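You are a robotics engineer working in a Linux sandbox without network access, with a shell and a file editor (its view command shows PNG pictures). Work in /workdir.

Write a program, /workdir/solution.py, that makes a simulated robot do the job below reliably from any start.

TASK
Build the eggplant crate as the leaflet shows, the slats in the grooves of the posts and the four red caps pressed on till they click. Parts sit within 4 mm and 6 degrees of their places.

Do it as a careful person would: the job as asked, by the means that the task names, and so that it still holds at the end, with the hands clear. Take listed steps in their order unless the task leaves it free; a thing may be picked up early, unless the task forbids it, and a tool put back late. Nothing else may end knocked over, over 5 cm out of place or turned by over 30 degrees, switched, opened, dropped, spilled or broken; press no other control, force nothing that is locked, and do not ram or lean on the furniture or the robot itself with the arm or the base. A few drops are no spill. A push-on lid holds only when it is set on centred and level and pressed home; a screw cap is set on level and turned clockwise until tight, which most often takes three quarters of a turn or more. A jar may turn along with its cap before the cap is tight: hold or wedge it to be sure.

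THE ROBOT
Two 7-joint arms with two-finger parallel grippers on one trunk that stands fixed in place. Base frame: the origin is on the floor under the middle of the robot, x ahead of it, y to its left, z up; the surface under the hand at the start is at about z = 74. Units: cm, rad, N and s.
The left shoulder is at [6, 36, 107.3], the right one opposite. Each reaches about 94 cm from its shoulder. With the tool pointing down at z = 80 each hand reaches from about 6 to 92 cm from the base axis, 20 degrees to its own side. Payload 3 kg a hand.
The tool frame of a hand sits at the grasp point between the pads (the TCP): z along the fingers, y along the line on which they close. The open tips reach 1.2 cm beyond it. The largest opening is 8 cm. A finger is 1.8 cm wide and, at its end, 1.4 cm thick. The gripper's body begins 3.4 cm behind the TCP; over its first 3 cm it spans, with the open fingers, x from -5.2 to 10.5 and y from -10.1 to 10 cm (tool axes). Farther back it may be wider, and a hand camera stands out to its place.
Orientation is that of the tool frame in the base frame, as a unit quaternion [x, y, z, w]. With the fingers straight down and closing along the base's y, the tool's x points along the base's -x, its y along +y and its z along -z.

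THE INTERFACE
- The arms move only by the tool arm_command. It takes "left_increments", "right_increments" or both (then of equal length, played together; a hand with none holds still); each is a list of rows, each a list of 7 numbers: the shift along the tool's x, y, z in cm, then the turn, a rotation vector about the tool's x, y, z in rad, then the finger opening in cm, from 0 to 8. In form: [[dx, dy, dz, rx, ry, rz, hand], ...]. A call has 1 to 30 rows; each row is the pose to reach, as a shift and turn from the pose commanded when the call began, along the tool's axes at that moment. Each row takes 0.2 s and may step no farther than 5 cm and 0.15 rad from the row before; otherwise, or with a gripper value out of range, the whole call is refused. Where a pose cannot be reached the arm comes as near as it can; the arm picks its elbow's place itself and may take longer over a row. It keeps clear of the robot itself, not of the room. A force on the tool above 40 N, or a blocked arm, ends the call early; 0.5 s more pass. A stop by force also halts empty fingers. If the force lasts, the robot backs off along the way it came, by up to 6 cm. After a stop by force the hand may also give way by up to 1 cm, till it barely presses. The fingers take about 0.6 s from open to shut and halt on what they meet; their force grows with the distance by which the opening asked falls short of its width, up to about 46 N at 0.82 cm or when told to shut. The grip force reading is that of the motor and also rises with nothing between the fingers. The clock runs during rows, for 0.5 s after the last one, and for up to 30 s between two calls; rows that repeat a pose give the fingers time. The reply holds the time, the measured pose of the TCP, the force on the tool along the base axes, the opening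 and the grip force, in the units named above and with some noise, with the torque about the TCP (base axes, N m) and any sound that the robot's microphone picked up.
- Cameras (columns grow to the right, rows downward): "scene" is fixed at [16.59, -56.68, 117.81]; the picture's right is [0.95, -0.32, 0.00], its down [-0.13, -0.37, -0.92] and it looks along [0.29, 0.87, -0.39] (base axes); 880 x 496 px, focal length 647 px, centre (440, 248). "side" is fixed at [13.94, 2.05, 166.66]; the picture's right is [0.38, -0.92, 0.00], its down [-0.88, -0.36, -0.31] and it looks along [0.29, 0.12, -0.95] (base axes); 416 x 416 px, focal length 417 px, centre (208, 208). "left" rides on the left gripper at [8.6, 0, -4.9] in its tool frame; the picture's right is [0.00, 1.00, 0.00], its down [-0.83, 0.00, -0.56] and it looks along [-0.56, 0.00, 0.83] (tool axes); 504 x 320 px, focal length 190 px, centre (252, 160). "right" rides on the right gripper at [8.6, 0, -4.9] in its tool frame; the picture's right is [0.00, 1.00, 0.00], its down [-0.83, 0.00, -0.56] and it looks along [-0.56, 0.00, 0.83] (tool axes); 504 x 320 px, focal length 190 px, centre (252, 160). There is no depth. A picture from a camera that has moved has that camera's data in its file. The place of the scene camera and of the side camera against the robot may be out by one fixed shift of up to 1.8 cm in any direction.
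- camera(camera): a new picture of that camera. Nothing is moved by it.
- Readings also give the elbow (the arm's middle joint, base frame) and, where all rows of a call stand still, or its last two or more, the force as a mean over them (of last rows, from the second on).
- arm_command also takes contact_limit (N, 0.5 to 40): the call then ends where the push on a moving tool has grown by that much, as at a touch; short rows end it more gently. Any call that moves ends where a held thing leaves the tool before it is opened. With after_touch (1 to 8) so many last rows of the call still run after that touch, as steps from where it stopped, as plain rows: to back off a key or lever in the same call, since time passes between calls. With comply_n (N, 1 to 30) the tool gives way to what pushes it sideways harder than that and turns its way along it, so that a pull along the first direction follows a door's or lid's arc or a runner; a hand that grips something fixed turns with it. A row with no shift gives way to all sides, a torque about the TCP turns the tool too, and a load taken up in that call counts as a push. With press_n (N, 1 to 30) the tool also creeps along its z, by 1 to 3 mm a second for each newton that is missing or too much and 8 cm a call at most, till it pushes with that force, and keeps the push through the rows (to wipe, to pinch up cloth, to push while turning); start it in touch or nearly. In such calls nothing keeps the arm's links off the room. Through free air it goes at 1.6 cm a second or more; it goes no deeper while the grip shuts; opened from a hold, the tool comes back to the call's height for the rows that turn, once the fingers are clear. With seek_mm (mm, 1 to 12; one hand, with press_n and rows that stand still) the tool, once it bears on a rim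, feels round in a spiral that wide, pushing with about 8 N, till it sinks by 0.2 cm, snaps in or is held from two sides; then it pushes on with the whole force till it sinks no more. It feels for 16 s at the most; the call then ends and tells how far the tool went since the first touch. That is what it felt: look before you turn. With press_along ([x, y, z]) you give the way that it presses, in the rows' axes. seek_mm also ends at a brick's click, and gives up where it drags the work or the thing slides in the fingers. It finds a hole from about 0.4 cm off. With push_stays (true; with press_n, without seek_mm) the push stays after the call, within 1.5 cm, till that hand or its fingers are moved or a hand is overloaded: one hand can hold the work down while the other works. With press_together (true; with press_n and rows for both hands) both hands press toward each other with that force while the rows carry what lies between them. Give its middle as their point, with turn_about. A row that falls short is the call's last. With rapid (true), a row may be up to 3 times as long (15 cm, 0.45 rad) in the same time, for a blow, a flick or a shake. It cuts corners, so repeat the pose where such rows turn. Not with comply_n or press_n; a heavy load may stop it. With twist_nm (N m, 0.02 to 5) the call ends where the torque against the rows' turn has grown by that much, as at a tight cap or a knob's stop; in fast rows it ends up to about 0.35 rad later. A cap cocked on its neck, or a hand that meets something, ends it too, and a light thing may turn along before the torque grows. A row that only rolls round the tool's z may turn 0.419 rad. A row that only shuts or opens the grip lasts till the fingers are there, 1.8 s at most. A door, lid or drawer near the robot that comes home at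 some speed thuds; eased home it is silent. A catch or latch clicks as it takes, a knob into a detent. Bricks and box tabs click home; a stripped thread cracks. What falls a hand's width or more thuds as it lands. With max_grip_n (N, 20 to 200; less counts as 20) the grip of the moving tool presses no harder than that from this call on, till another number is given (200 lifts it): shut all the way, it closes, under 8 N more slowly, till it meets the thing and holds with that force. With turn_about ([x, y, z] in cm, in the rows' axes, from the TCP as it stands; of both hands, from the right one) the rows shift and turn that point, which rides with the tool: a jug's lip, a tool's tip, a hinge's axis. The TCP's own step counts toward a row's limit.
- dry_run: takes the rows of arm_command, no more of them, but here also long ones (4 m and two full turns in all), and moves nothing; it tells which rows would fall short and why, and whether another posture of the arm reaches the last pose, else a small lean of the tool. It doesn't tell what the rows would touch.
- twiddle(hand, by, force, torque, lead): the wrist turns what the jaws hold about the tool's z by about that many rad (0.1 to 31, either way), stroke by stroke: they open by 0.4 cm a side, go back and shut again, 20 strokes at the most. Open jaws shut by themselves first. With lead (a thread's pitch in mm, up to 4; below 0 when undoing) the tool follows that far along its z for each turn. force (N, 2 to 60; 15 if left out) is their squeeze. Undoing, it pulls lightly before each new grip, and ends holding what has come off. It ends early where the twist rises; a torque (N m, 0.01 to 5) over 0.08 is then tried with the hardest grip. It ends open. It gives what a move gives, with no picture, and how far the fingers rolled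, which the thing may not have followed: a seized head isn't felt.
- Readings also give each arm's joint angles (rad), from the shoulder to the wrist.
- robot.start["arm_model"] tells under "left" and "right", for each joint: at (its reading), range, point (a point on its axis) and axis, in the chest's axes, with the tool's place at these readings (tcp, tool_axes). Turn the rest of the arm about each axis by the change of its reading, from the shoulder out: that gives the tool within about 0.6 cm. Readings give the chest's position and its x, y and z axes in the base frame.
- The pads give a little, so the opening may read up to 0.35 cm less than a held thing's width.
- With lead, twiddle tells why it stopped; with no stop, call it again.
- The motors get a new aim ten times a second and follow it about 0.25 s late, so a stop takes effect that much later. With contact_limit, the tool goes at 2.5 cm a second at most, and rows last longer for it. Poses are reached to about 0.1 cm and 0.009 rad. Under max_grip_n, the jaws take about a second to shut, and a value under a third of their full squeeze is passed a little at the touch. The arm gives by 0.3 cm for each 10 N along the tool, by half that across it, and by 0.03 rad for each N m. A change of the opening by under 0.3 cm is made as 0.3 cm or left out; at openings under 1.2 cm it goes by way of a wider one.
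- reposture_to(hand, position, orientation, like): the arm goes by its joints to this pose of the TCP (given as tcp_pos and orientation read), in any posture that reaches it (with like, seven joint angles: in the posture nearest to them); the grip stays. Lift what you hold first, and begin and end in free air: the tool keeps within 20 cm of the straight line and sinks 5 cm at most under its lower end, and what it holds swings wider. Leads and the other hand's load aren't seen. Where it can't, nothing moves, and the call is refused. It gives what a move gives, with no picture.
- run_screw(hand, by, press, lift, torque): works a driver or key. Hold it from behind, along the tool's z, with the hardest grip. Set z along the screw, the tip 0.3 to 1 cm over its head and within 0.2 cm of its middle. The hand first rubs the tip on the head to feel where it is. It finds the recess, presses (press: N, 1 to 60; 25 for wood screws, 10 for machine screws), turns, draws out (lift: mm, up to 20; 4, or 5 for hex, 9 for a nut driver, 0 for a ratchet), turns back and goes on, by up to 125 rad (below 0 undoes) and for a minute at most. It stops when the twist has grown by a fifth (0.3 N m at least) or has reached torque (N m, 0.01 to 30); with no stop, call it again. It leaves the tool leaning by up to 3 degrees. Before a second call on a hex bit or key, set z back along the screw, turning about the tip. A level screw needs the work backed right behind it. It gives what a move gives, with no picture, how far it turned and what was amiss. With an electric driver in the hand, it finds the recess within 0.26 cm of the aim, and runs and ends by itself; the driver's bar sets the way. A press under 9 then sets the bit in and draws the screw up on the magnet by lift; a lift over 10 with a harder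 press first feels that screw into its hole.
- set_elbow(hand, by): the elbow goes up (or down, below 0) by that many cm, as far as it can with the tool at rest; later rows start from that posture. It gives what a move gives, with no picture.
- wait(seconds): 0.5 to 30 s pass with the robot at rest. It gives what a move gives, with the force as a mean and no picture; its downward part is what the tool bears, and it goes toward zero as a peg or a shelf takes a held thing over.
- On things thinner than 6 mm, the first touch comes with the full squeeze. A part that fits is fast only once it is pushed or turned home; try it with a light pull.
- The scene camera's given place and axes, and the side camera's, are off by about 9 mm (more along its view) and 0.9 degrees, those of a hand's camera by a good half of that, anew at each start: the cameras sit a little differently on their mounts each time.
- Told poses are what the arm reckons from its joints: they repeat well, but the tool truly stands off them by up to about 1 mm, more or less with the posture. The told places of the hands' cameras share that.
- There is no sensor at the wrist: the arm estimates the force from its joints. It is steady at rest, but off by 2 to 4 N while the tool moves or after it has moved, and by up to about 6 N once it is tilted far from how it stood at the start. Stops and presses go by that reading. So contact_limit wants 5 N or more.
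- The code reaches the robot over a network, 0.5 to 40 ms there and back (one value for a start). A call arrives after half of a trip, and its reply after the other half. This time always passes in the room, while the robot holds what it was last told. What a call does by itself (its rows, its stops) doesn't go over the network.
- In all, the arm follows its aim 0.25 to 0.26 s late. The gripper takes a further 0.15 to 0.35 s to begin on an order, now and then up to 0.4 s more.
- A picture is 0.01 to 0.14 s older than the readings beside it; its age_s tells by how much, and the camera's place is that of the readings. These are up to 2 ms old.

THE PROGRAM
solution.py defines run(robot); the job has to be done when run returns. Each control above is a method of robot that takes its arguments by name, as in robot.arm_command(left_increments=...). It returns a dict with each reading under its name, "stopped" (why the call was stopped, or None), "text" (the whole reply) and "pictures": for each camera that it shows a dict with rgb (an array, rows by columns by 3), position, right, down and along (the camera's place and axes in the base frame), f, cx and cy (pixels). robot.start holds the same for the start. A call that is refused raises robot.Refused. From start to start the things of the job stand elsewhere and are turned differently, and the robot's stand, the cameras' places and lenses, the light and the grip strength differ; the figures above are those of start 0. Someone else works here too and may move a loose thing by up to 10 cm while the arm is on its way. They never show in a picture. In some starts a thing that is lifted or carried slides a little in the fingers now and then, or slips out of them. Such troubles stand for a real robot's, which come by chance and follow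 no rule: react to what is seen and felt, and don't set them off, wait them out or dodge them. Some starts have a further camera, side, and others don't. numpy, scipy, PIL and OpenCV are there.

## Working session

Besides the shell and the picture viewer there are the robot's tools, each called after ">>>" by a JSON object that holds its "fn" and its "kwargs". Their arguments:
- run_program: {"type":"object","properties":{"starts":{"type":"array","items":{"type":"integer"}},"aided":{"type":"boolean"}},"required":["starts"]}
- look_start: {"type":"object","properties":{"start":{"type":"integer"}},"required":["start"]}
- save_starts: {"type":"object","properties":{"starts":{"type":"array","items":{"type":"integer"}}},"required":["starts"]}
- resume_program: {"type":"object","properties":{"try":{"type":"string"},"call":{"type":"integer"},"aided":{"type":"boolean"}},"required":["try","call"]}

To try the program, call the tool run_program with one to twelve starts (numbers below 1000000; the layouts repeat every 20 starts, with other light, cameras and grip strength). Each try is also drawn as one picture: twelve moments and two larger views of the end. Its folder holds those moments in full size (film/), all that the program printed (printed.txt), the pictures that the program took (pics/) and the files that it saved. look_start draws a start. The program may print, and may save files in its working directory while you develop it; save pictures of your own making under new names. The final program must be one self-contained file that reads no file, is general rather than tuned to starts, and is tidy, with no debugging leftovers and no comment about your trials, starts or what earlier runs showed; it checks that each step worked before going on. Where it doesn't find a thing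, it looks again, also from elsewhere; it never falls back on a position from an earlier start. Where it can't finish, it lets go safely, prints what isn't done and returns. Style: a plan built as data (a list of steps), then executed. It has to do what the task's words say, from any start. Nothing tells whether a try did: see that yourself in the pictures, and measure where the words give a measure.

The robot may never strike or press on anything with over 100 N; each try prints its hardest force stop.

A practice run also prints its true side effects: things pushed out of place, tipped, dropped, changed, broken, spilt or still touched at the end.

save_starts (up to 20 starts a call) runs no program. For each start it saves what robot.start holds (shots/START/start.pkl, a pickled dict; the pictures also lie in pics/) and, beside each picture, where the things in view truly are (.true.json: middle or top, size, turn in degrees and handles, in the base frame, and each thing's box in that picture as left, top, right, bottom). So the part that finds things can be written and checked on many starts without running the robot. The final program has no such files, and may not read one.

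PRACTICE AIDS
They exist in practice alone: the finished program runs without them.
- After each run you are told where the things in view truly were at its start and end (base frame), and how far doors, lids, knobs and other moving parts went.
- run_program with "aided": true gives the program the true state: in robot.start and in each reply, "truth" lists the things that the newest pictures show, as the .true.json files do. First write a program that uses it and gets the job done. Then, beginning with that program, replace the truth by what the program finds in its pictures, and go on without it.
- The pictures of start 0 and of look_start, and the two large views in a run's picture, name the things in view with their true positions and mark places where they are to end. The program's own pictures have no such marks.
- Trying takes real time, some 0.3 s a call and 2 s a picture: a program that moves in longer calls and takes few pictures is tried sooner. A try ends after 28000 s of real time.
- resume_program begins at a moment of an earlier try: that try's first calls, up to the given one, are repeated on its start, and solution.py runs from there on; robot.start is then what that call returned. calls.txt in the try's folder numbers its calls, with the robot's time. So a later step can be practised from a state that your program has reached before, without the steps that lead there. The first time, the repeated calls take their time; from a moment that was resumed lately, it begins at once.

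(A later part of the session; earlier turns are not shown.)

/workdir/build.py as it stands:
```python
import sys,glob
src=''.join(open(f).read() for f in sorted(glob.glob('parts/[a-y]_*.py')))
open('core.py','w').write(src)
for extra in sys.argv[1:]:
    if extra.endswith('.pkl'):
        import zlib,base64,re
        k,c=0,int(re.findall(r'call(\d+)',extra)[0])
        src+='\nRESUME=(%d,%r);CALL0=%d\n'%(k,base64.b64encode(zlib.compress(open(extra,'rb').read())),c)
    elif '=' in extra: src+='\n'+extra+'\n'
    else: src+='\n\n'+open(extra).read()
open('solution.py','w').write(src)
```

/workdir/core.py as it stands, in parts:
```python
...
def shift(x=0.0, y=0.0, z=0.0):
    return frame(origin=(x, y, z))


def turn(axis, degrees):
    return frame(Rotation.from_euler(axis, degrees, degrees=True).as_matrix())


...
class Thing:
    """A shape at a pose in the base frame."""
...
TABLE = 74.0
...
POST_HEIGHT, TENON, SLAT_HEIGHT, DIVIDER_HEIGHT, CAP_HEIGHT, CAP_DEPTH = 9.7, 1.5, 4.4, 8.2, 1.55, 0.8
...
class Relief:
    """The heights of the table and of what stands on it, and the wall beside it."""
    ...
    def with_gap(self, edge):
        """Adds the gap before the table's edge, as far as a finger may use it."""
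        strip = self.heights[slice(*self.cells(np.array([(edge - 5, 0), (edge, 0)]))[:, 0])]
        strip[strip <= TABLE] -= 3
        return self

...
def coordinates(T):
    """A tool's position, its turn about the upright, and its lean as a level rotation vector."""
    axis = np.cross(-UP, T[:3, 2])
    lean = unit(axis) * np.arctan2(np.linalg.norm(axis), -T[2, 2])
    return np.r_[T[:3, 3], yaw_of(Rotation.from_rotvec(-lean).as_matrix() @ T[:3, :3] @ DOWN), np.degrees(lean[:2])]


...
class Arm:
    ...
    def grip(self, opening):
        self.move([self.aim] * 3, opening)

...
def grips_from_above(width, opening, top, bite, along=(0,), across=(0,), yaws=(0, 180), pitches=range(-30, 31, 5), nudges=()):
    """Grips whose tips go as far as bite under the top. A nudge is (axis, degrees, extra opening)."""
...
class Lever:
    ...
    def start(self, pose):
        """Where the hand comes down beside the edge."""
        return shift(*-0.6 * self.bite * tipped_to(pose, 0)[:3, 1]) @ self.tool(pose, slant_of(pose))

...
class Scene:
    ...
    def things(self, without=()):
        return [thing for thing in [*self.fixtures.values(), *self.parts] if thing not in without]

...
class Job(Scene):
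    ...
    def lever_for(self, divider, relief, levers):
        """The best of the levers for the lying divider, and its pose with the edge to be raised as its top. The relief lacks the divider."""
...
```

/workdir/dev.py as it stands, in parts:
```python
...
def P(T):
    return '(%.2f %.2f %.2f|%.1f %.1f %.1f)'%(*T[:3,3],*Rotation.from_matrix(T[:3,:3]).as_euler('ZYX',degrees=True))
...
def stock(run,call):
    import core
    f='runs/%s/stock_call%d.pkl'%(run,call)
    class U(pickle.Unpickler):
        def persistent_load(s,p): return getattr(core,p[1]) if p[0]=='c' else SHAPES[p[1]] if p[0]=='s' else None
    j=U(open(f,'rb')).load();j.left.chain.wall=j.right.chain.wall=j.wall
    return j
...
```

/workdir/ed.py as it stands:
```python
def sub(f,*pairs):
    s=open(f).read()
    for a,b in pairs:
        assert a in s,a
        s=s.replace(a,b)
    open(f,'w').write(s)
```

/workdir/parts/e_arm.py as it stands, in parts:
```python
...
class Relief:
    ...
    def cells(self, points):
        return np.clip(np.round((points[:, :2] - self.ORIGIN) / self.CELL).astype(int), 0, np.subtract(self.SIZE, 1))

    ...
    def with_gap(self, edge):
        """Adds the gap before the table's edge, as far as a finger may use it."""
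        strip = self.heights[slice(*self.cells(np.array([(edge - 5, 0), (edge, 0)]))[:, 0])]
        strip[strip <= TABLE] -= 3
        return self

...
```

```bash
cd /workdir && sed -n 690,1023p parts/g_job.py
```

```text
    def put_down(self):
        """Puts what the left hand holds in a rack or, failing that, on the table."""
        arm, part = self.left, self.left.load
        arm.go(raised(arm.aim, 3), 0.6)
        self.right.retrace()
        grip = Grip(inv(arm.hold), np.eye(4), arm.width, arm.width + 1.2, 0, self.firm)
        seats = [seat for seat in self.spare_seats(part) if not (self.firm and isinstance(seat, Vice))]
        if not self.bring(self.destination(part, grip, seats, self.relief())):
            raise Trouble(f'there is no place to put the {part.kind}')

    # ---- making room

    def slide(self, thing, goals):
        """Slides a rack over the table, or the divider along its slot, to the first of the goals for which the hand has room."""
        arm, moved = self.left, self.with_riders(thing) if thing.kind in RACKS else [thing]
        here, there = self.relief(*[thing][thing.kind in RACKS:]), self.relief(*moved)

        def cost(grip, pose, relief):
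            return tightness(relief, apply(pose @ grip.tool, hand_skin(grip.opening))) + strain(arm, pose @ grip.tool, 10)

        def passes(grip, goal):
            return all(tightness(there, apply(T, hand_skin(grip.width))) < np.inf for T in line(thing.pose @ grip.tool, goal @ grip.tool, 1.0))

        grips = [(grip.cost + cost(grip, thing.pose, here) + self.failed_before(thing.pose @ grip.tool), grip) for grip in GRIPS[thing.kind]]
        grips = [(first, grip) for first, grip in grips if first < np.inf]
        for goal in goals if grips else ():
            options = sorted(((first + cost(grip, goal, there), grip) for first, grip in grips), key=lambda option: option[0])
            grip = next((grip for total, grip in options if total < np.inf and passes(grip, goal)), None)
            if grip:
                step = inv(thing.pose) @ goal
                hold = self.grasp(thing, grip)
                arm.go(arm.true_to(thing.pose @ step @ inv(hold)), 0.4, contact_limit=15)
                Group(moved, RIGID).move_to(arm.pose @ hold)
                self.unsure |= moved != self.with_contents(thing)
                self.let_go()
                self.track([arm.look()], self.base.get(thing, thing))
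                return True
        return False

    def shift_divider(self, parts, seat, limit):
        """Slides the divider half out of its slot, for it stands in the hand's way to the short slats."""
        rack = self.fixtures['short rack']
        for divider in [part for part in self.with_contents(rack) if part.kind == 'divider' and seat.kind == 'short slat']:
            start, relief, options = divider.pose, self.relief(rack, divider), []
            for x in (-4.6, 4.6):
                divider.pose = start @ shift(*(inv(start) @ rack.pose @ (x, 0, 0, 1))[:1])
                if relief.rise(apply(divider.pose, divider.shape.points), 0.5) < 0:
                    costs = [self.choose([part], [seat]).cost for part in parts]
                    options += [(np.minimum(costs, 20).sum(), divider.pose)] * int(min(costs) < limit - 1)
            divider.pose = start
            return self.slide(divider, [goal for _, goal in sorted(options, key=lambda option: option[0])])
        return False

    def rack_goals(self, rack, *without):
        """The poses to which a rack can slide, the nearest first."""
        relief, foot, options = self.relief(*self.with_riders(rack), *without), rack.shape.points + 0.2 * UP, []
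        for x, y, yaw in itertools.product(range(-6, 7, 2), range(-7, 8), (0, -10, 10, -20, 20)):
            way = [shift(k * x, k * y) @ rack.pose @ turn('z', k * yaw) for k in (0.35, 0.7, 1)]
            if all(relief.rise(points, 0.5) < 0 < relief.wall_gap(points) - 0.5 and self.on_table(points) for points in (apply(T, foot) for T in way)):
                options.append((np.hypot(x, y) + 0.12 * abs(yaw), way[-1]))
        return [goal for _, goal in sorted(options, key=lambda option: option[0])]

    def pull_away(self, part):
        """Slides a slat rack away from a part that lies near it or, if the part lies on it, from what bars the way there."""
        outline = cKDTree(apply(part.pose, part.shape.points)[:, :2])
        for rack in self.homes:
            def gap(pose):
                return min(outline.query(apply(pose, rack.shape.points)[:, :2])[0].min(), 7)
            if part in self.with_riders(rack):
                return self.shift_rack(rack, {part: loose_grips(part, Relief(self.with_riders(rack), self.wall))[:30]})
            goals = [goal for goal in self.rack_goals(rack, part) if gap(goal) > gap(rack.pose) + 2] if gap(rack.pose) < 5 else []
            if self.slide(rack, sorted(goals, key=lambda goal: -gap(goal))):
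                self.unsure = True
                return True
        return False

    def shift_rack(self, rack, grips):
        """Slides the rack a little, to where the hand has room to take more of some parts on it. grips: those for each part."""
        relief = self.relief(*self.with_riders(rack))

        def within_reach(goal):
            def roomy(part, grip):
                tool = goal @ inv(rack.pose) @ part.pose @ grip.approach
                return tightness(relief, apply(tool, hand_skin(grip.opening))) == 0 and self.left.ease(tool) > 0.2
            return sum(any(roomy(part, grip) for grip in grips[part]) for part in grips)

        goals, now = self.rack_goals(rack), within_reach(rack.pose)
        counts = sorted({len(grips), now + 1}, reverse=True)
        return self.slide(rack, (goal for count in counts if count > now for goal in goals if within_reach(goal) >= count))

    def stroke(self, touch, way, force):
        """Sets the shut fingers down at a pose, and draws them through some level shifts. False if they met nothing there."""
        arm, self.unsure = self.left, True
        self.misses.append(touch)
        arm.travel(raised(touch, 3), self.relief(), 0, onward=3)
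        if arm.go(raised(touch, -1.5), 0.4, contact_limit=7):
            return False
        arm.move([T @ arm.aim for T in way], press_n=force, press_along=arm.downward)
        return True

    def haul(self, part, axes, clear, arrived):
        """Draws a part under the fingertips, over the clear points of a grid with these axes, to one at which it has arrived."""
        arm, relief, hand, clear, arrived = self.left, self.relief(part), hand_skin(0), lru_cache(None)(clear), lru_cache(None)(arrived)
        for headroom, touch in itertools.product((14, 6), touches(part, Relief([part], self.wall))) if shortest_way(axes, clear, arrived) else ():
            def passable(x, y):
                tool = shift(x, y) @ touch
                return clear(x, y) and apply(tool, (0, 0, 1.2))[0] > self.edge + 0.9 and strain(arm, tool, 6) + tightness(relief, apply(tool, hand)) < np.inf
            free = strain(arm, touch, 6, headroom) + tightness(relief, apply(touch, hand)) + self.failed_before(touch) < np.inf
            way = free and shortest_way(axes, passable, arrived)
            if way:
                if self.stroke(touch, way, 10):
                    part.pose = shift(*(arm.pose - touch)[:2, 3]) @ part.pose
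                return True
        return False

    def drag(self, part, margin, flat=True):
        """Drags a part, this far clear of other things, till there is room to take it: lying flat, or as it is."""
        relief, points, after = self.relief(part), apply(part.pose, part.shape.points), lying(part) if flat else part
        grips = loose_grips(after, Relief([after], self.wall))
        takes = [grip for grip in grips if grip.firm][:40:3] if flat else grips[:300:5]

        def clear(x, y):
            there = points + (x, y, 0)
            return self.on_table(there + (3 * (x > 0.5), 0, 0)) and relief.rise(there, margin if np.hypot(x, y) > 3 else 0) < 0.25

        def roomy(x, y):
            there = shift(x, y) @ after.pose
            return (not flat or relief.rise(apply(there, part.shape.points), 0.5) < 0.1) and any(
                self.left.ease(there @ grip.approach) > 0.6 and tightness(relief, apply(there @ grip.approach, hand_skin(grip.opening + 1))) == 0
                for grip in takes)

        return self.haul(part, 1.5 * turn('z', heading(part))[:2, :2], clear, roomy)

    def drag_to_edge(self, divider, margin):
        """Drags the lying divider down on to the bare table or, if it is there, till it juts out over the edge and can be tipped up."""
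        relief, flat, points = self.relief(divider).with_gap(self.edge), lying(divider), apply(divider.pose, divider.shape.points)
        propped, gap = points[:, 2].max() > TABLE + 1.1, self.edge + 2.4 - flat.middle[0]
        levers = [lever for lever in LEVERS if lever.bite == 0.9 and lever.roll in (30, 40)]

        def clear(x, y):
            there, far = points + (x, y, 0), np.hypot(x, y)
            within = self.on_table(there + (0.7, 0, 0)) and (self.wall[2] - there[:, 1].min() < WORK_WIDTH + 1 or (far < 10 and y > -2))
            return within and relief.rise(there, margin * (far > 3)) < 0.25

        def arrived(x, y):
            there = Thing('divider', shift(x, y) @ flat.pose)
            if propped:
                return there.middle[0] > self.edge + 6 and relief.rise(apply(there.pose, there.shape.points), 0.75) < 0.1
            return abs(x - gap) < 0.1 and self.lever_for(there, relief, levers)[0]

        step = 1.5 if propped else abs(gap) / max(round(abs(gap) / 1.5), 1)
        return self.haul(divider, np.diag([step, 1.5]), clear, arrived)

    def stand_up(self, slat):
        """Draws a slat that has tipped in its slot upright under the fingertips, for it leaves no room for a finger beside it."""
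        relief, standing = self.relief(slat), righted(slat.pose, 0)
        top, goal = (apply(pose, 2 * slat.shape.middle) for pose in (slat.pose, standing))
        way = [shift(*k * (goal - top)[:2]) for k in (0.2, 0.4, 0.6, 0.8, 1)]
        for touch in [shift(*(top - slat.middle)[:2]) @ touch for touch in touches(slat, Relief([slat], self.wall))]:
            cost = sum(strain(self.left, T, 6, 14) + tightness(relief, apply(T, hand_skin(0))) for T in (touch, way[-1] @ touch))
            if cost + self.failed_before(touch) < np.inf:
                if self.stroke(touch, way, 6):
                    slat.pose = standing
                return True
        return False

    def lever_for(self, divider, relief, levers):
        """The best of the levers for the lying divider, and its pose with the edge to be raised as its top. The relief lacks the divider."""
        best = (np.inf, None, None)
        for lever, pose in itertools.product(levers, [divider.pose @ twirl for twirl in ALIKE['divider']]):
            askew = slant_of(pose) - lever.roll
            cost = lever.cost + 0.1 * askew if 0 < askew < 67 else np.inf
            if cost < best[0]:
                start, hand = lever.start(pose), hand_skin(lever.opening(pose))
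                cost += tightness(relief, apply(start, hand)) + self.failed_before(start)
            if cost < best[0]:
                nip, *way = lever.way(pose, 4)
                cost += strain(self.left, start, 6, 10) + strain(self.left, way[-1], 6)
            if cost < best[0]:
                cost += max(tightness(relief, apply(nip, hand)), *(tightness(relief, apply(T, hand_skin(1.5))) for T in way))
            if cost < best[0]:
                best = cost, lever, pose
        return best[1:]

    def tip_up(self, divider):
        """Takes the lying divider by an edge that a finger gets under, and puts it in its rack."""
        arm, (lever, pose) = self.left, self.lever_for(divider, self.relief(divider).with_gap(self.edge), LEVERS)
        if not lever:
            return False
        divider.pose, self.unsure = pose, True
        self.right.retrace()
        self.misses.append(lever.start(pose))
        arm.travel(raised(lever.start(pose), 4), self.relief(), lever.opening(pose), onward=4)
        self.best_of([arm.look()], [divider], [pose], STILL)
        start, nip, *way = (arm.true_to(T) for T in [lever.start(divider.pose), *lever.way(divider.pose)])
        if not arm.move(line(arm.aim, start, 0.4) + line(start, nip, 0.2), contact_limit=8):
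            raise Trouble('the fingers met something beside the divider')
        arm.grip(0)
        arm.move(way + line(way[-1], raised(way[-1], 1.5), 0.5))
        if abs(arm.width - 0.7) > 0.35:
            arm.grip(lever.opening(pose))
            raise Trouble('the fingers missed the divider')
        arm.load, arm.hold, self.firm = divider, inv(way[-1]) @ tipped_to(divider.pose, lever.roll), True
        own = arm.look()
        slides = [shift(z=z) @ turn('y', angle) for z in (0, -0.4, 0.4) for angle in range(-24, 25, 6)]
        self.best_of([own], [divider], [own.tool @ slide @ arm.hold for slide in slides], IN_HAND, (4, 3, 2), 10, inv(arm.hold))
        arm.hold = inv(own.tool) @ divider.pose
        self.put_down()
        return True

    def unbuild(self, stray):
        """Takes one of the parts of the crate that bar the hand's way to a stray part back to its rack."""
        def within_reach(without):
            return any(strain(self.left, stray.pose @ grip.approach, 7, 14) < np.inf for grip in loose_grips(stray, self.relief(*without)))

        capped = [('post', *name[1:]) for name in self.seated if name[0] == 'cap']
        slatted = [post for seat in SEATS if seat.name in self.seated for post in seat.posts]
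        removable = [self.seated[seat.name] for seat in SEATS if seat.name in self.seated and not set(seat.posts) & set(capped)
                     and not (seat.name in slatted and capped)]
        if within_reach([]) or not within_reach(removable):
            return False
        for part in list(removable):
            others = [other for other in removable if other is not part]
            removable = others if within_reach(others) else removable
        held = [seat for seat in SEATS if self.seated.get(seat.name) in removable][-1]
        part = self.seated[[held, *self.upon(held)][-1].name]
        return self.bring(self.choose([part], [seat for seat in self.spare_seats(part) if seat.base]))

    # ---- the steps

    def fetch(self, parts, seat):
        """Takes one of some awkwardly placed parts to the seat, back to its rack, or a step nearer to that."""
        def seats(part):
            barred = any(self.astray(other) and self.in_crate(other) for other in self.parts if other is not part)
            return [seat] * (part.kind == seat.kind and not barred) + self.spare_seats(part)

        return any(self.bring(self.choose([part], seats(part), any_grip=True)) for part in parts)

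    def free(self, part):
        """Does one thing toward making room to take a stray part."""
        if part.kind == 'divider' and abs(roll_of(part.pose)) > 30 and (self.tip_up(part) or self.drag_to_edge(part, 0.5) or self.drag_to_edge(part, 0)):
            return True
        return self.drag(part, 0.5) or self.unbuild(part) or self.pull_away(part) or self.drag(part, 0) or self.drag(part, 0, flat=False)

    def advance(self, seat):
        """Does one thing toward filling the seat: first of all it sees to the stray parts. False if nothing can be done."""
        strays = [part for part in self.parts if self.astray(part) and (part.kind != 'cap' or seat.kind == 'cap' or self.in_crate(part))]
        strays.sort(key=lambda part: (part.kind == 'post' and lean_of(part.pose) < 10, -part.middle[2]))
        if any(self.fetch([part], seat) or self.free(part) for part in strays):
            return True
        if any(self.in_crate(part) for part in strays):
            return False
        parts = [part for part in self.parts if part.kind == seat.kind and part not in self.seated.values() and not self.astray(part)]
        choice = self.choose(parts, [seat])
        if choice.cost > 7 and parts and seat.kind.endswith('slat'):
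            easy = dict.fromkeys(parts, [grip for grip in GRIPS[seat.kind] if grip.cost < 0.6])
            if self.shift_divider(parts, seat, choice.cost) or self.shift_rack(self.base[parts[0]], easy):
                return True
        if self.bring(choice) or self.fetch(parts, seat) or any(self.free(part) for part in parts if part not in self.base):
            return True
        return any(self.stand_up(part) for part in self.parts if self.base.get(part) in self.homes and lean_of(part.pose) > 7.5)

    def fit_part(self, seat):
        """Fills the seat, and before it any earlier one that has been emptied again."""
        if seat.name in self.seated:
            return
        for _ in range(14):
            if self.unsure and not self.right.load:
                self.take_stock()
            empty = [other for other in SEATS[:SEATS.index(seat) + 1] if other.name not in self.seated]
            if not empty:
                self.misses = []
                return
            if not self.advance(empty[0]):
                break
        self.misses = []
        raise Trouble(f'no {empty[0].kind} can be brought to its place')

    def restore_racks(self):
        for rack, home in self.homes.items():
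            distance, angle = apart(rack.pose, home)
            if distance > 2.5 or angle > 15:
                goals = [(np.dot(apart(goal, home), (1, 0.2)), goal) for goal in self.rack_goals(rack)]
                self.slide(rack, [goal for off, goal in sorted(goals, key=lambda option: option[0]) if off < distance + 0.2 * angle - 1])

    def check_divider(self):
        """Looks into the crate once more, for the divider may have tipped while the caps were pressed on."""
        floor, divider = self.fixtures['floor'], self.seated['divider', ]
        self.right.retrace()
        views = self.views_of(self.left, floor.middle + 3 * UP, 22, ALL_ROUND[:3])
        self.track(views, floor)
        if self.still_there(views, divider) < 0.55:
            self.note_loose(divider)
            raise Trouble('the divider does not stand upright')

    def clear_hands(self):
        self.right.retrace()
        self.left.travel(tool_pose(42, 25, 106), self.relief(), 8)

    def recover(self):
        """After a mishap: puts down what the left hand still holds, and looks at everything again."""
        if self.left.load:
            self.put_down()
        if self.surveyed:
            self.take_stock()

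    def give_up(self):
        """Sets down what the hands hold where they are, and tells what isn't done."""
        for arm in (self.left, self.right):
            with suppress(Trouble):
                if arm.load:
                    arm.go(raised(arm.aim, TABLE - arm.aim[2, 3]), 0.5, contact_limit=7)
                    arm.load = None
                    arm.grip(min(arm.width + 1.2, 8))
                    arm.go(raised(arm.aim, 12), 1.5)
        with suppress(Trouble):
            self.clear_hands()
        print('Not done:', ', '.join(seat.kind for seat in SEATS if seat.name not in self.seated) or 'clearing the hands')


def run(robot):
    job, mishaps, most_seated = Job(robot), 0, 0
    while mishaps < MAX_MISHAPS:
        try:
            if mishaps:
                job.recover()
            for name, *arguments in PLAN:
                getattr(job, name)(*arguments)
            return
        except (Trouble, robot.Refused) as trouble:
            print('Mishap:', trouble)
            mishaps = 1 if len(job.seated) > most_seated else mishaps + 1
            most_seated = max(most_seated, len(job.seated))
    job.give_up()
```

```bash
cd /workdir && python build.py && cp good_067.py solution.py && cat > t142.py <<'EOF'
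from dev import *
import warnings;warnings.simplefilter('ignore')
import core,sys
j=stock('068_start228',786);j.level=TABLE;j.misses=[];print(j.edge,j.wall)
for t in j.things(): print(t.kind,P(t.pose)) if t.kind in('floor','cap','divider') or 'rack' in t.kind else 0
d=[p for p in j.parts if p.kind=='divider'][0]
LV=sorted(itertools.starmap(Lever, itertools.product(
    grips_from_above(0.7, 2.4, DIVIDER_HEIGHT, 2.0, (0, -2, 2, -4.3, 4.3), pitches=(0, -15, 15, -30, 30,-45,45)),
    (45, 35, 25), (1.2, 0.9, 0.6))), key=lambda lever: lever.cost)
relief=Relief([],j.wall).with_gap(j.edge)
for y in (-5,15,35):
  for h in range(0,180,20):
    pose=turn('z',h)@turn('x',90)@shift(*-d.shape.middle);pose=shift(j.edge+2.4,y,TABLE+0.35)@pose
    t=time.time();th=Thing('divider',pose);lv,p=j.lever_for(th,relief,LV)
    print(y,h,'%.1fs'%(time.time()-t),lv and (lv.roll,lv.bite,coordinates(lv.grip.tool).round().tolist(),coordinates(lv.start(p)).round().tolist()))
EOF
python t142.py
```

```text
44.75 [-1.66533454e-16  1.00000000e+00  5.30723234e+01]
floor (72.77 14.14 74.00|92.4 -0.1 -0.0)
short rack (74.02 -7.54 74.00|-6.6 -0.0 -0.0)
post rack (55.60 15.78 73.97|-3.6 -0.1 -0.0)
long rack (66.00 36.28 73.96|0.7 -0.0 0.1)
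cap (50.54 6.75 74.36|7.2 -0.0 0.0)
cap (52.17 36.76 74.00|51.3 -0.0 -0.0)
cap (54.62 -1.15 74.00|24.4 -0.0 0.0)
cap (76.60 48.30 74.00|12.7 -0.0 -0.0)
divider (72.44 -13.46 77.30|175.3 0.8 -111.5)
-5 0 1.3s (25, 0.6, [-4.0, 0.0, 7.0, 0.0, 0.0, -0.0], [43.0, -8.0, 75.0, 0.0, 25.0, -0.0])
-5 20 1.4s (25, 0.9, [2.0, 0.0, 8.0, 180.0, -0.0, -15.0], [44.0, -3.0, 75.0, 17.0, -28.0, 6.0])
-5 40 1.4s None
-5 60 1.3s None
-5 80 1.3s (25, 0.6, [0.0, 0.0, 7.0, 0.0, 0.0, -0.0], [44.0, -4.0, 75.0, -100.0, -4.0, -25.0])
-5 100 1.0s (25, 0.6, [0.0, 0.0, 7.0, 0.0, 0.0, -0.0], [44.0, -6.0, 75.0, -80.0, 4.0, -25.0])
-5 120 0.9s (25, 0.6, [0.0, 0.0, 7.0, 0.0, 0.0, -0.0], [44.0, -7.0, 75.0, -60.0, 12.0, -22.0])
-5 140 1.2s (25, 0.6, [-2.0, 0.0, 7.0, 0.0, 0.0, -0.0], [43.0, -6.0, 75.0, -40.0, 19.0, -16.0])
-5 160 0.9s (25, 0.6, [-4.0, 0.0, 7.0, 0.0, 0.0, -0.0], [42.0, -7.0, 75.0, -20.0, 23.0, -9.0])
15 0 0.7s (25, 0.6, [-4.0, 0.0, 7.0, 0.0, 0.0, -0.0], [43.0, 12.0, 75.0, 0.0, 25.0, -0.0])
15 20 0.9s (25, 0.9, [2.0, 0.0, 8.0, 180.0, -0.0, -15.0], [44.0, 17.0, 75.0, 17.0, -28.0, 6.0])
15 40 1.3s None
15 60 1.1s None
15 80 1.3s None
15 100 1.3s (25, 0.6, [0.0, 0.0, 7.0, 0.0, 0.0, -0.0], [44.0, 14.0, 75.0, -80.0, 4.0, -25.0])
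15 120 1.3s (25, 0.6, [0.0, 0.0, 7.0, 0.0, 0.0, -0.0], [44.0, 13.0, 75.0, -60.0, 12.0, -22.0])
15 140 1.2s (25, 0.6, [-2.0, 0.0, 7.0, 0.0, 0.0, -0.0], [43.0, 14.0, 75.0, -40.0, 19.0, -16.0])
15 160 1.3s (25, 0.6, [-4.0, 0.0, 7.0, 0.0, 0.0, -0.0], [42.0, 13.0, 75.0, -20.0, 23.0, -9.0])
35 0 0.8s (25, 0.6, [-4.0, 0.0, 7.0, 0.0, 0.0, -0.0], [43.0, 32.0, 75.0, 0.0, 25.0, -0.0])
35 20 0.9s None
35 40 0.6s None
35 60 1.1s None
35 80 1.1s None
35 100 1.0s None
35 120 1.1s None
35 140 1.0s (25, 0.6, [-2.0, 0.0, 7.0, 0.0, 0.0, -0.0], [43.0, 34.0, 75.0, -40.0, 19.0, -16.0])
35 160 0.8s (25, 0.9, [-2.0, 0.0, 8.0, 0.0, 0.0, 15.0], [44.0, 33.0, 75.0, -17.0, 28.0, 6.0])
```

```bash
cd /workdir && sed -n 200,434p parts/e_arm.py
```

```text
            now, mark, postures = joints, start, []
            for _ in range(26):
                now = self.reach(now + 0.15 * way, tool)
                _, elbow, slopes = self.stand(now)
                free = np.linalg.svd(slopes)[2][-1]
                way = free * np.sign(free @ way)
                if (np.clip(now, self.low, self.high) != now).any() or self.elbow_room(now) < least or len(postures) > 7:
                    break
                if np.linalg.norm(elbow - mark) > 3.5:
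                    mark, postures = elbow, postures + [now]
                    ways += [postures] * (len(postures) in (1, 2, 4, 6, 8))
        yield from sorted(ways, key=len)


Route = namedtuple('Route', 'lift swing poses')


class Arm:
    UPPER_ARM, FOREARM, WRIST_DROP, WRIST_OFFSET = 32.66, 39.28, 20.7, 8.8

    def __init__(self, robot, side, wall):
        self.robot, self.side, self.sign = robot, side, 1 if side == 'left' else -1
        self.chain, self.lens = Chain(robot.start, side, wall), Lens()
        self.load, self.hold, self.other = None, np.eye(4), None
        self.read(robot.start)
        self.aim, self.opening, self.heard = self.pose, min(self.width, 8.0), ''
        self.trail, self.came_from = [], self.pose

    def read(self, reply):
        self.reply, self.width = reply, reply[self.side + '_grip_width']
        self.elbow, self.joints = np.array(reply[self.side + '_elbow']), np.array(reply[self.side + '_joint angles'])
        self.pose = frame(Rotation.from_quat(reply[self.side + '_orientation']).as_matrix(), reply[self.side + '_tcp_pos'])
        self.carry()
        if self.load and ('left the tool' in reply['text'] or self.width < 0.3):
            lost, self.load, self.aim = self.load, None, self.pose
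            raise Trouble(f'the {lost.kind} slipped out of the fingers')

    def carry(self):
        if self.load:
            self.load.pose = self.pose @ self.hold

    @property
    def hand(self):
        return Thing('hand', self.pose, hand_shape(round(self.width, 1)))

    @property
    def clicked(self):
        return 'snap' in self.heard or 'click' in self.heard

    @property
    def downward(self):
        return (-self.aim[2, :3]).tolist()

    def look(self):
        picture = self.robot.camera(camera=self.side)['pictures'][self.side]
        self.lens.note(self.pose, picture)
        view = View(picture, self.lens, self.width, self.other.hand)
        self.pose = view.tool
        self.carry()
        return view

    def ease(self, T):
        """A quick guess at how well the arm gets to this pose with its elbow up: 1 with ease, 0 at its limit."""
        z = T[:3, 2]
        hub = T[:3, 3] - self.WRIST_DROP * z - self.chain.points[0]
        forearm = hub * (1, 1, 0)
        for _ in range(3):
            outward = unit(forearm - (forearm @ z) * z)
            wrist = hub - self.WRIST_OFFSET * outward
            reach, way = np.linalg.norm(wrist), unit(wrist)
            dip = np.arccos(np.clip((reach ** 2 + self.FOREARM ** 2 - self.UPPER_ARM ** 2) / (2 * reach * self.FOREARM), -1, 1)) + 0.21
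            forearm = way * np.cos(dip) - unit(UP - way[2] * way) * np.sin(dip)
        low, high = self.chain.low[6], self.chain.high[6]
        roll = self.sign * np.arctan2(-outward @ T[:3, 1], -outward @ T[:3, 0])
        spare = (high - low) / 2 - abs((roll - (low + high) / 2 + np.pi) % (2 * np.pi) - np.pi)
        forearm_turn = np.arccos(np.clip(unit(np.cross(UP, way)) @ unit(np.cross(forearm, z)), -1, 1))
        to_other_base = np.linalg.norm((hub + self.chain.points[0] - self.other.chain.points[0])[:2])
        return min((reach - 22.0) / 4, (70.5 - reach) / 4, (np.arccos(forearm @ z) - 0.2) / 0.3, (spare - 0.2) / 0.5,
                   (self.chain.high[4] - forearm_turn) / 0.3, (to_other_base - 22.0) / 4, 1.0)

    def rows(self, poses):
        """The poses as the robot takes them; a turn that passes half a circle goes on growing."""
        rows = np.array([untwist(inv(self.aim) @ T) for T in poses])
        for before, row in zip(rows[:, 3:], rows[1:, 3:]):
            if np.linalg.norm(row - before) > np.pi:
                row -= 2 * np.pi * unit(row)
        return {self.side + '_increments': [[*row, float(self.opening)] for row in rows.tolist()]}

    def allows(self, poses):
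        """Whether the robot itself sees nothing against these poses."""
        return 'every row is in reach' in self.robot.dry_run(**self.rows(poses[::-1 - len(poses) // 30][::-1]))['text']

    def move(self, poses, opening=None, **options):
        """Goes through the poses. False if the arm stopped short."""
        self.opening, self.heard = self.opening if opening is None else opening, ''
        poses = list(poses) + [poses[-1]] * 2
        while poses:
            count = 28 if len(poses) > 30 else 30
            wanted, poses = poses[:count], poses[count:]
            batch = self.chain.clear_of_wall(self.joints, wanted) or [self.aim]
            self.read(self.robot.arm_command(**self.rows(batch), **options))
            self.trail += [self.aim] + batch[:np.argmin([sum(apart(T, self.pose)) for T in batch])]
            self.heard += ' '.join(text for text in self.reply['text'].splitlines() if text.startswith('heard'))
            distance, angle = apart(batch[-1], self.pose)
            short = self.reply['stopped'] or 'out of reach' in self.reply['text'] or len(batch) < len(wanted)
            self.aim = self.pose if short or (not poses and (distance > 0.3 or angle > 1.0)) else batch[-1]
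            if short:
                return False
        return True

    def go(self, goal, step=4.0, **options):
        return self.move(line(self.aim, goal, step), **options)

    def retrace(self):
        """Goes back, with open fingers, to where its trail began, unless it holds something."""
        if self.load:
            return
        stops = [self.aim] + self.trail[::-1]
        poses = [T for a, b in zip(stops, stops[1:]) if sum(apart(a, b)) > 0.01 for T in line(a, b, 4.5)]
        arrived = not poses or self.move(poses, 8)
        self.trail = [] if arrived else stops[:np.argmin([sum(apart(T, self.pose)) for T in stops]):-1]
        if not arrived:
            raise Trouble(f'the {self.side} hand stopped on its way back')

    def swing(self, tool, postures):
        """Swings the elbow through the postures, as far as the robot will, with the tool at rest."""
        position, orientation = tool[:3, 3].tolist(), Rotation.from_matrix(tool[:3, :3]).as_quat().tolist()
        with suppress(self.robot.Refused):
            for joints in postures:
                self.read(self.robot.reposture_to(hand=self.side, position=position, orientation=orientation, like=joints.tolist()))
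                self.aim = self.pose
                if self.reply['stopped']:
                    raise Trouble(f'the {self.side} elbow stopped on its way')

    def unwind(self):
        """Swings the upper arm upright, and takes the twist out of it."""
        erect = min(([self.joints, *swing][-1] for swing in self.chain.swings(self.joints)), key=lambda joints: abs(joints[1]))
        *_, usual = self.chain.postures(np.r_[erect[0] + erect[2], 0, 0, erect[3:]], [self.aim] * 4)
        self.swing(self.aim, [usual] if erect is self.joints else [erect, usual])

    def true_to(self, goal):
        """The pose to ask for so that the tool, lagging as it does now, ends at the goal."""
        return goal @ inv(self.pose) @ self.aim

    def grip(self, opening):
        self.move([self.aim] * 3, opening)

    def outline(self, opening):
        """Points on the hand and on its load, which may slide down a little, in the tool frame."""
        if self.load:
            load = apply(self.hold, self.load.shape.points)
            return np.vstack([hand_skin(round(self.width, 1)), load, load + (0, 0, 0.9)])
        return hand_skin(round(max(opening, self.width), 1))

    def gap_to_other(self, poses, opening):
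        """How near this hand comes to the other hand, or to its forearm, at these poses."""
        other, points = self.other, self.outline(opening)[::7]
        points = np.vstack([apply(T, points) for T in poses])
        hand = cKDTree(apply(other.pose, other.outline(other.width)[::3])).query(points, distance_upper_bound=6)[0]
        forearm = cKDTree(np.linspace(apply(other.pose, (0, 0, -self.WRIST_DROP)), other.elbow, 20)).query(points)[0]
        return min(hand.min(), forearm.min() - 9)

    def paths(self, goal, ways):
        """Coordinates from here to the goal by each of the ways (lists of x, y), turning early or late and either way round."""
        a, b = coordinates(self.aim), coordinates(goal)
        angle = wrap(b[3] - a[3])
        for stops, (begin, end), by in itertools.product(ways, ((0, 1), (0.3, 1), (0, 0.6), (0.45, 0.55)), (angle, angle - 360 * np.sign(angle))):
            if self.chain.low[6] - 1.5 < self.joints[6] + self.sign * np.radians(by) < self.chain.high[6] + 1.5:
                corners = np.array([a[:2], *stops, b[:2]])
                along = np.r_[0, np.cumsum(np.linalg.norm(np.diff(corners, axis=0), axis=1) + 1e-3)]
                marks = np.union1d(along / along[-1], (begin, end))
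                places = [np.interp(marks * along[-1], along, column) for column in corners.T] + [a[2] + marks * (b[2] - a[2])]
                turns = a[3:] + np.outer(ramp(marks, begin, end), np.r_[by, b[4:] - a[4:]])
                yield spaced(np.c_[np.transpose(places), turns], 1.5)

    def route(self, goal, relief, opening, may_swing=True, ways=(), onward=0.0, berth=None):
        """A route to the goal, just over everything, from which the arm can go onward down; berth: room to leave the other hand."""
        points, step = self.outline(opening), 2.0 if self.load else 3.5
        gap = min(1.0, *(relief.wall_gap(apply(T, points)) - 0.1 for T in (self.aim, goal)))
        best = (0.0, None)
        for path in self.paths(goal, [*ways, [], [(48, 20 * self.sign)]]):
            outlines = [apply(pose_at(c), points) for c in path]
            if min(relief.wall_gap(outline) for outline in outlines) < gap:
                continue
            path[:, 2] = arch([c[2] + max(relief.rise(outline, 1.5) + 1.5, 0) for c, outline in zip(path, outlines)])
            top, *poses = (pose_at(c) for c in spaced(path, step))
            lift = line(self.aim, top, step) + [top]
            poses += [poses[-1]] + line(poses[-1], goal, step)
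            if berth and self.gap_to_other([raised(T, height) for T in poses for height in (0, 5)], opening) < berth:
                break
            if len(self.chain.clear_of_wall(self.joints, lift)) < len(lift):
                lift, poses = [self.aim], lift + poses
            *_, joints = self.chain.postures(self.joints, lift)
            for swing in self.chain.swings(joints) if may_swing else [[]]:
                comfort = self.chain.least_comfort([joints, *swing][-1], poses + line(goal, raised(goal, -onward)))
                if comfort > best[0] and (swing or self.allows(lift + poses)):
                    best = comfort + 0.15, Route(lift, swing, poses)
                if best[0] > 0.75:
                    break
            if best[0] > 0.4:
                break
        return best[1]

    def follow(self, poses, opening):
        """Goes through the poses, and a little way back if it is stopped."""
        if not self.move(poses, opening):
            self.go(poses[max(np.argmin([sum(apart(T, self.pose)) for T in poses]) - 3, 0)], 2.0)
            raise Trouble(f'the {self.side} hand stopped on its way')

    def get_to(self, goal, relief, opening=None, **wishes):
        """Goes to the goal if there is a route. After a swing of the elbow it plans anew from the posture that it truly has."""
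        opening = self.opening if opening is None else opening
        route = self.route(goal, relief, opening, **wishes)
        for _ in range(2):
            if route and route.swing:
                self.follow(route.lift, opening)
                self.swing(route.lift[-1], route.swing)
                route = self.route(goal, relief, opening, False, **wishes) or self.route(goal, relief, opening, **wishes)
        if route is None or route.swing:
            return False
        self.came_from = route.lift[-1]
        self.follow(route.lift + route.poses, opening)
        return True

    def travel(self, goal, relief, opening=None, **wishes):
        """Goes to the goal. If it finds no way, or the upper arm is twisted, it first unwinds that at a pose in the open."""
        if (self.load or abs(self.joints[2]) < 1.3) and self.get_to(goal, relief, opening, **wishes):
            return
        clearing = tool_pose(53, 18 * self.sign, 104, -45 * self.sign, 10)
        back = raised(self.came_from, max(relief.rise(apply(self.came_from, self.outline(8)), 1.5) + 1.5, 0))
        cleared = self.get_to(clearing, relief, opening) or (self.get_to(back, relief, opening) and self.get_to(clearing, relief, opening))
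        if cleared or (not self.load and abs(self.joints[1]) < 0.2):
            self.unwind()
        if not self.get_to(goal, relief, opening, **wishes):
            raise Trouble(f'the {self.side} hand has no free way')
```

```bash
cd /workdir && python - <<'EOF'
from ed import sub
sub('parts/e_arm.py','''        """Adds the gap before the table's edge, as far as a finger may use it."""
        strip = self.heights[slice(*self.cells(np.array([(edge - 5, 0), (edge, 0)]))[:, 0])]
        strip[strip <= TABLE] -= 3''','''        """Adds the gap before the table's edge, as far as the hand may use it."""
        strip = self.heights[slice(*self.cells(np.array([(edge - 18, 0), (edge - 0.3, 0)]))[:, 0])]
        strip[strip <= TABLE] -= 7''')
EOF
python build.py && cp good_067.py solution.py && sed -i 's/(45, 35, 25), (1.2, 0.9, 0.6)/(55, 45, 35, 25), (1.2, 0.8)/; s/pitches=(0, -15, 15, -30, 30,-45,45)/pitches=(0, -15, 15, -30, 30)/; s/for y in (-5,15,35)/for y in (-18,-5,8,20,35)/; s/range(0,180,20)/range(0,180,15)/' t142.py && python t142.py | tail -60
```

```text
-18 0 0.8s (25, 0.8, [-4.0, 0.0, 8.0, 180.0, -0.0, -15.0], [43.0, -21.0, 75.0, 177.0, 24.0, -15.0])
-18 15 0.6s (25, 1.2, [4.0, 0.0, 8.0, 180.0, -0.0, -15.0], [42.0, -16.0, 75.0, 12.0, -28.0, 9.0])
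-18 30 0.6s (25, 0.8, [2.0, 0.0, 8.0, 180.0, -0.0, -30.0], [44.0, -16.0, 75.0, 23.0, -35.0, 15.0])
-18 45 0.6s None
-18 60 0.9s None
-18 75 1.0s None
-18 90 0.7s None
-18 105 0.6s None
-18 120 0.5s None
-18 135 0.6s None
-18 150 0.6s None
-18 165 0.7s (25, 1.2, [-4.0, 0.0, 8.0, 0.0, 0.0, 15.0], [42.0, -20.0, 75.0, -12.0, 28.0, 9.0])
-5 0 0.7s (25, 0.8, [-4.0, 0.0, 8.0, 180.0, -0.0, -15.0], [43.0, -8.0, 75.0, 177.0, 24.0, -15.0])
-5 15 0.7s (25, 1.2, [4.0, 0.0, 8.0, 180.0, -0.0, -15.0], [42.0, -3.0, 75.0, 12.0, -28.0, 9.0])
-5 30 0.6s (25, 0.8, [2.0, 0.0, 8.0, 180.0, -0.0, -30.0], [44.0, -3.0, 75.0, 23.0, -35.0, 15.0])
-5 45 0.5s None
-5 60 0.6s None
-5 75 0.7s None
-5 90 0.5s None
-5 105 0.6s None
-5 120 0.9s None
-5 135 0.9s None
-5 150 1.0s (25, 0.8, [-2.0, 0.0, 8.0, 0.0, 0.0, 30.0], [44.0, -7.0, 75.0, -23.0, 35.0, 15.0])
-5 165 0.9s (25, 1.2, [-4.0, 0.0, 8.0, 0.0, 0.0, 15.0], [42.0, -7.0, 75.0, -12.0, 28.0, 9.0])
8 0 0.9s (25, 0.8, [-4.0, 0.0, 8.0, 180.0, -0.0, -15.0], [43.0, 5.0, 75.0, 177.0, 24.0, -15.0])
8 15 0.7s (25, 1.2, [4.0, 0.0, 8.0, 180.0, -0.0, -15.0], [42.0, 10.0, 75.0, 12.0, -28.0, 9.0])
8 30 0.6s (25, 0.8, [2.0, 0.0, 8.0, 180.0, -0.0, -30.0], [44.0, 10.0, 75.0, 23.0, -35.0, 15.0])
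8 45 0.7s None
8 60 0.9s None
8 75 0.9s None
8 90 0.9s None
8 105 0.9s None
8 120 0.9s None
8 135 0.9s None
8 150 0.9s (25, 0.8, [-2.0, 0.0, 8.0, 0.0, 0.0, 30.0], [44.0, 6.0, 75.0, -23.0, 35.0, 15.0])
8 165 0.9s (25, 1.2, [-4.0, 0.0, 8.0, 0.0, 0.0, 15.0], [42.0, 6.0, 75.0, -12.0, 28.0, 9.0])
20 0 0.7s (25, 0.8, [-4.0, 0.0, 8.0, 180.0, -0.0, -15.0], [43.0, 17.0, 75.0, 177.0, 24.0, -15.0])
20 15 0.6s (25, 1.2, [4.0, 0.0, 8.0, 180.0, -0.0, -15.0], [42.0, 22.0, 75.0, 12.0, -28.0, 9.0])
20 30 0.5s (25, 0.8, [2.0, 0.0, 8.0, 180.0, -0.0, -30.0], [44.0, 22.0, 75.0, 23.0, -35.0, 15.0])
20 45 0.7s None
20 60 0.8s None
20 75 0.6s None
20 90 0.9s None
20 105 0.9s None
20 120 0.9s None
20 135 0.9s None
20 150 0.8s (25, 0.8, [-2.0, 0.0, 8.0, 0.0, 0.0, 30.0], [44.0, 18.0, 75.0, -23.0, 35.0, 15.0])
20 165 0.8s (25, 1.2, [-4.0, 0.0, 8.0, 0.0, 0.0, 15.0], [42.0, 18.0, 75.0, -12.0, 28.0, 9.0])
35 0 0.5s (25, 0.8, [-4.0, 0.0, 8.0, 180.0, -0.0, -15.0], [43.0, 32.0, 75.0, 177.0, 24.0, -15.0])
35 15 0.5s None
35 30 0.6s None
35 45 0.6s None
35 60 0.7s None
35 75 0.7s None
35 90 0.7s None
35 105 0.7s None
35 120 0.7s None
35 135 0.6s None
35 150 0.5s (25, 0.8, [-2.0, 0.0, 8.0, 0.0, 0.0, 30.0], [44.0, 33.0, 75.0, -23.0, 35.0, 15.0])
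35 165 0.5s (25, 1.2, [-4.0, 0.0, 8.0, 0.0, 0.0, 15.0], [42.0, 33.0, 75.0, -12.0, 28.0, 9.0])Traceback (most recent call last):
  File "<stdin>", line 2, in <module>
  File "/workdir/ed.py", line 3, in sub
    for a,b in pairs:
        ^^^
ValueError: too many values to unpack (expected 2)
```

```bash
cd /workdir && cat ed.py && python - <<'EOF'
from ed import sub
sub('parts/e_arm.py',[('''        """Adds the gap before the table's edge, as far as a finger may use it."""
        strip = self.heights[slice(*self.cells(np.array([(edge - 5, 0), (edge, 0)]))[:, 0])]
        strip[strip <= TABLE] -= 3''','''        """Adds the gap before the table's edge, as far as the hand may use it."""
        strip = self.heights[slice(*self.cells(np.array([(edge - 18, 0), (edge - 0.2, 0)]))[:, 0])]
        strip[strip <= TABLE] -= 7''')])
EOF
python build.py && cp good_067.py solution.py && sed -i 's/for y in (-18,-5,8,20,35)/for y in (-15,5,30)/' t142.py && python t142.py | tail -36
```

```text
def sub(f,*pairs):
    s=open(f).read()
    for a,b in pairs:
        assert a in s,a
        s=s.replace(a,b)
    open(f,'w').write(s)
-15 0 1.1s (25, 0.8, [-4.0, 0.0, 8.0, 180.0, -0.0, -15.0], [43.0, -18.0, 75.0, 177.0, 24.0, -15.0])
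-15 15 0.9s (25, 1.2, [4.0, 0.0, 8.0, 180.0, -0.0, -15.0], [42.0, -13.0, 75.0, 12.0, -28.0, 9.0])
-15 30 0.8s (25, 0.8, [2.0, 0.0, 8.0, 180.0, -0.0, -30.0], [44.0, -13.0, 75.0, 23.0, -35.0, 15.0])
-15 45 0.7s None
-15 60 0.6s None
-15 75 0.6s None
-15 90 0.6s None
-15 105 0.5s None
-15 120 0.5s None
-15 135 0.6s None
-15 150 0.6s None
-15 165 0.6s (25, 1.2, [-4.0, 0.0, 8.0, 0.0, 0.0, 15.0], [42.0, -17.0, 75.0, -12.0, 28.0, 9.0])
5 0 0.6s (25, 0.8, [-4.0, 0.0, 8.0, 180.0, -0.0, -15.0], [43.0, 2.0, 75.0, 177.0, 24.0, -15.0])
5 15 0.6s (25, 1.2, [4.0, 0.0, 8.0, 180.0, -0.0, -15.0], [42.0, 7.0, 75.0, 12.0, -28.0, 9.0])
5 30 0.6s (25, 0.8, [2.0, 0.0, 8.0, 180.0, -0.0, -30.0], [44.0, 7.0, 75.0, 23.0, -35.0, 15.0])
5 45 0.5s None
5 60 0.6s None
5 75 0.8s None
5 90 0.7s None
5 105 0.5s None
5 120 0.5s None
5 135 0.7s None
5 150 0.7s (25, 0.8, [-2.0, 0.0, 8.0, 0.0, 0.0, 30.0], [44.0, 3.0, 75.0, -23.0, 35.0, 15.0])
5 165 0.8s (25, 1.2, [-4.0, 0.0, 8.0, 0.0, 0.0, 15.0], [42.0, 3.0, 75.0, -12.0, 28.0, 9.0])
30 0 0.6s (25, 0.8, [-4.0, 0.0, 8.0, 180.0, -0.0, -15.0], [43.0, 27.0, 75.0, 177.0, 24.0, -15.0])
30 15 0.6s (25, 1.2, [4.0, 0.0, 8.0, 180.0, -0.0, -15.0], [42.0, 32.0, 75.0, 12.0, -28.0, 9.0])
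30 30 0.6s None
30 45 0.7s None
30 60 0.8s None
30 75 0.8s None
30 90 0.8s None
30 105 0.8s None
30 120 0.8s None
30 135 0.7s None
30 150 0.7s (25, 0.8, [-2.0, 0.0, 8.0, 0.0, 0.0, 30.0], [44.0, 28.0, 75.0, -23.0, 35.0, 15.0])
30 165 0.6s (25, 1.2, [-4.0, 0.0, 8.0, 0.0, 0.0, 15.0], [42.0, 28.0, 75.0, -12.0, 28.0, 9.0])Traceback (most recent call last):
  File "<stdin>", line 2, in <module>
  File "/workdir/ed.py", line 3, in sub
    for a,b in pairs:
        ^^^
ValueError: not enough values to unpack (expected 2, got 1)
```

```bash
cd /workdir && python - <<'EOF'
from ed import sub
sub('parts/e_arm.py',('as far as a finger may use it','as far as the hand may use it'),('[(edge - 5, 0), (edge, 0)]','[(edge - 18, 0), (edge - 0.2, 0)]'),('strip[strip <= TABLE] -= 3','strip[strip <= TABLE] -= 7'))
EOF
python build.py && cp good_067.py solution.py && python t142.py | tail -36
```

```text
-15 0 1.2s (55, 1.2, [4.0, 0.0, 8.0, 180.0, 0.0, 15.0], [43.0, -11.0, 75.0, 8.0, -54.0, -18.0])
-15 15 0.4s (55, 1.2, [4.0, 0.0, 7.0, 180.0, 0.0, -0.0], [42.0, -12.0, 75.0, 15.0, -53.0, -14.0])
-15 30 0.4s (55, 1.2, [4.0, 0.0, 8.0, 180.0, -0.0, -15.0], [41.0, -13.0, 75.0, 22.0, -55.0, -12.0])
-15 45 0.5s (55, 1.2, [2.0, 0.0, 8.0, 180.0, 0.0, 15.0], [43.0, -13.0, 75.0, 53.0, -25.0, -50.0])
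-15 60 0.3s (45, 1.2, [2.0, 0.0, 8.0, 0.0, 0.0, 15.0], [43.0, -15.0, 75.0, -114.0, -8.0, -46.0])
-15 75 0.4s (45, 1.2, [2.0, 0.0, 7.0, 0.0, 0.0, -0.0], [43.0, -16.0, 75.0, -105.0, -12.0, -43.0])
-15 90 0.2s (45, 1.2, [0.0, 0.0, 7.0, 0.0, 0.0, -0.0], [43.0, -15.0, 75.0, -90.0, -0.0, -45.0])
-15 105 0.3s (45, 1.2, [-2.0, 0.0, 7.0, 0.0, 0.0, -0.0], [43.0, -14.0, 75.0, -75.0, 12.0, -43.0])
-15 120 0.3s (55, 1.2, [-2.0, 0.0, 8.0, 0.0, 0.0, 15.0], [42.0, -16.0, 75.0, -52.0, 42.0, -38.0])
-15 135 0.4s (45, 1.2, [-4.0, 0.0, 7.0, 0.0, 0.0, -0.0], [41.0, -15.0, 75.0, -45.0, 32.0, -32.0])
-15 150 0.4s (55, 1.2, [-4.0, 0.0, 7.0, 0.0, 0.0, -0.0], [41.0, -17.0, 75.0, -30.0, 48.0, -27.0])
-15 165 0.5s (45, 1.2, [-4.0, 0.0, 8.0, 180.0, -0.0, -15.0], [42.0, -18.0, 75.0, 159.0, 38.0, -27.0])
5 0 0.9s (55, 1.2, [-4.0, 0.0, 8.0, 180.0, -0.0, -15.0], [43.0, 1.0, 75.0, 172.0, 54.0, -18.0])
5 15 0.3s (55, 1.2, [4.0, 0.0, 7.0, 180.0, 0.0, -0.0], [42.0, 8.0, 75.0, 15.0, -53.0, -14.0])
5 30 0.3s (55, 1.2, [4.0, 0.0, 8.0, 180.0, -0.0, -15.0], [41.0, 7.0, 75.0, 22.0, -55.0, -12.0])
5 45 0.3s (55, 1.2, [2.0, 0.0, 8.0, 180.0, -0.0, -15.0], [43.0, 7.0, 75.0, 37.0, -50.0, -25.0])
5 60 0.4s (45, 1.2, [2.0, 0.0, 8.0, 0.0, 0.0, 15.0], [43.0, 5.0, 75.0, -114.0, -8.0, -46.0])
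5 75 0.5s (45, 1.2, [2.0, 0.0, 8.0, 0.0, 0.0, 15.0], [43.0, 4.0, 75.0, -99.0, 5.0, -47.0])
5 90 0.3s (45, 1.2, [0.0, 0.0, 7.0, 0.0, 0.0, -0.0], [43.0, 5.0, 75.0, -90.0, -0.0, -45.0])
5 105 0.3s (45, 1.2, [-2.0, 0.0, 7.0, 0.0, 0.0, -0.0], [43.0, 6.0, 75.0, -75.0, 12.0, -43.0])
5 120 0.2s (55, 1.2, [-2.0, 0.0, 8.0, 0.0, 0.0, 15.0], [42.0, 4.0, 75.0, -52.0, 42.0, -38.0])
5 135 0.3s (55, 1.2, [-4.0, 0.0, 8.0, 0.0, 0.0, 15.0], [41.0, 5.0, 75.0, -37.0, 50.0, -25.0])
5 150 0.2s (55, 1.2, [-4.0, 0.0, 7.0, 0.0, 0.0, -0.0], [41.0, 3.0, 75.0, -30.0, 48.0, -27.0])
5 165 0.2s (55, 1.2, [-4.0, 0.0, 7.0, 180.0, 0.0, -0.0], [42.0, 2.0, 75.0, 165.0, 53.0, -14.0])
30 0 0.4s (55, 1.2, [-4.0, 0.0, 8.0, 180.0, -0.0, -15.0], [43.0, 26.0, 75.0, 172.0, 54.0, -18.0])
30 15 0.3s (25, 1.2, [4.0, 0.0, 8.0, 180.0, -0.0, -15.0], [42.0, 32.0, 75.0, 12.0, -28.0, 9.0])
30 30 0.2s (45, 1.2, [4.0, 0.0, 8.0, 180.0, 0.0, 15.0], [41.0, 31.0, 75.0, 36.0, -30.0, -36.0])
30 45 0.2s (45, 1.2, [4.0, 0.0, 7.0, 180.0, 0.0, -0.0], [41.0, 30.0, 75.0, 45.0, -32.0, -32.0])
30 60 0.3s (45, 1.2, [4.0, 0.0, 8.0, 180.0, -0.0, -15.0], [41.0, 28.0, 75.0, 54.0, -36.0, -30.0])
30 75 0.3s (45, 1.2, [2.0, 0.0, 8.0, 180.0, -0.0, -15.0], [43.0, 29.0, 75.0, 69.0, -27.0, -38.0])
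30 90 0.4s (45, 1.2, [0.0, 0.0, 8.0, 0.0, 0.0, 15.0], [43.0, 30.0, 75.0, -84.0, 17.0, -44.0])
30 105 0.4s (45, 1.2, [-2.0, 0.0, 8.0, 0.0, 0.0, 15.0], [43.0, 31.0, 75.0, -69.0, 27.0, -38.0])
30 120 0.4s (55, 1.2, [-2.0, 0.0, 8.0, 0.0, 0.0, 15.0], [42.0, 29.0, 75.0, -52.0, 42.0, -38.0])
30 135 0.2s (55, 1.2, [-4.0, 0.0, 8.0, 0.0, 0.0, 15.0], [41.0, 30.0, 75.0, -37.0, 50.0, -25.0])
30 150 0.2s (55, 1.2, [-4.0, 0.0, 7.0, 180.0, 0.0, -0.0], [41.0, 28.0, 75.0, 150.0, 48.0, -27.0])
30 165 0.1s (55, 1.2, [-4.0, 0.0, 7.0, 180.0, 0.0, -0.0], [42.0, 27.0, 75.0, 165.0, 53.0, -14.0])
```

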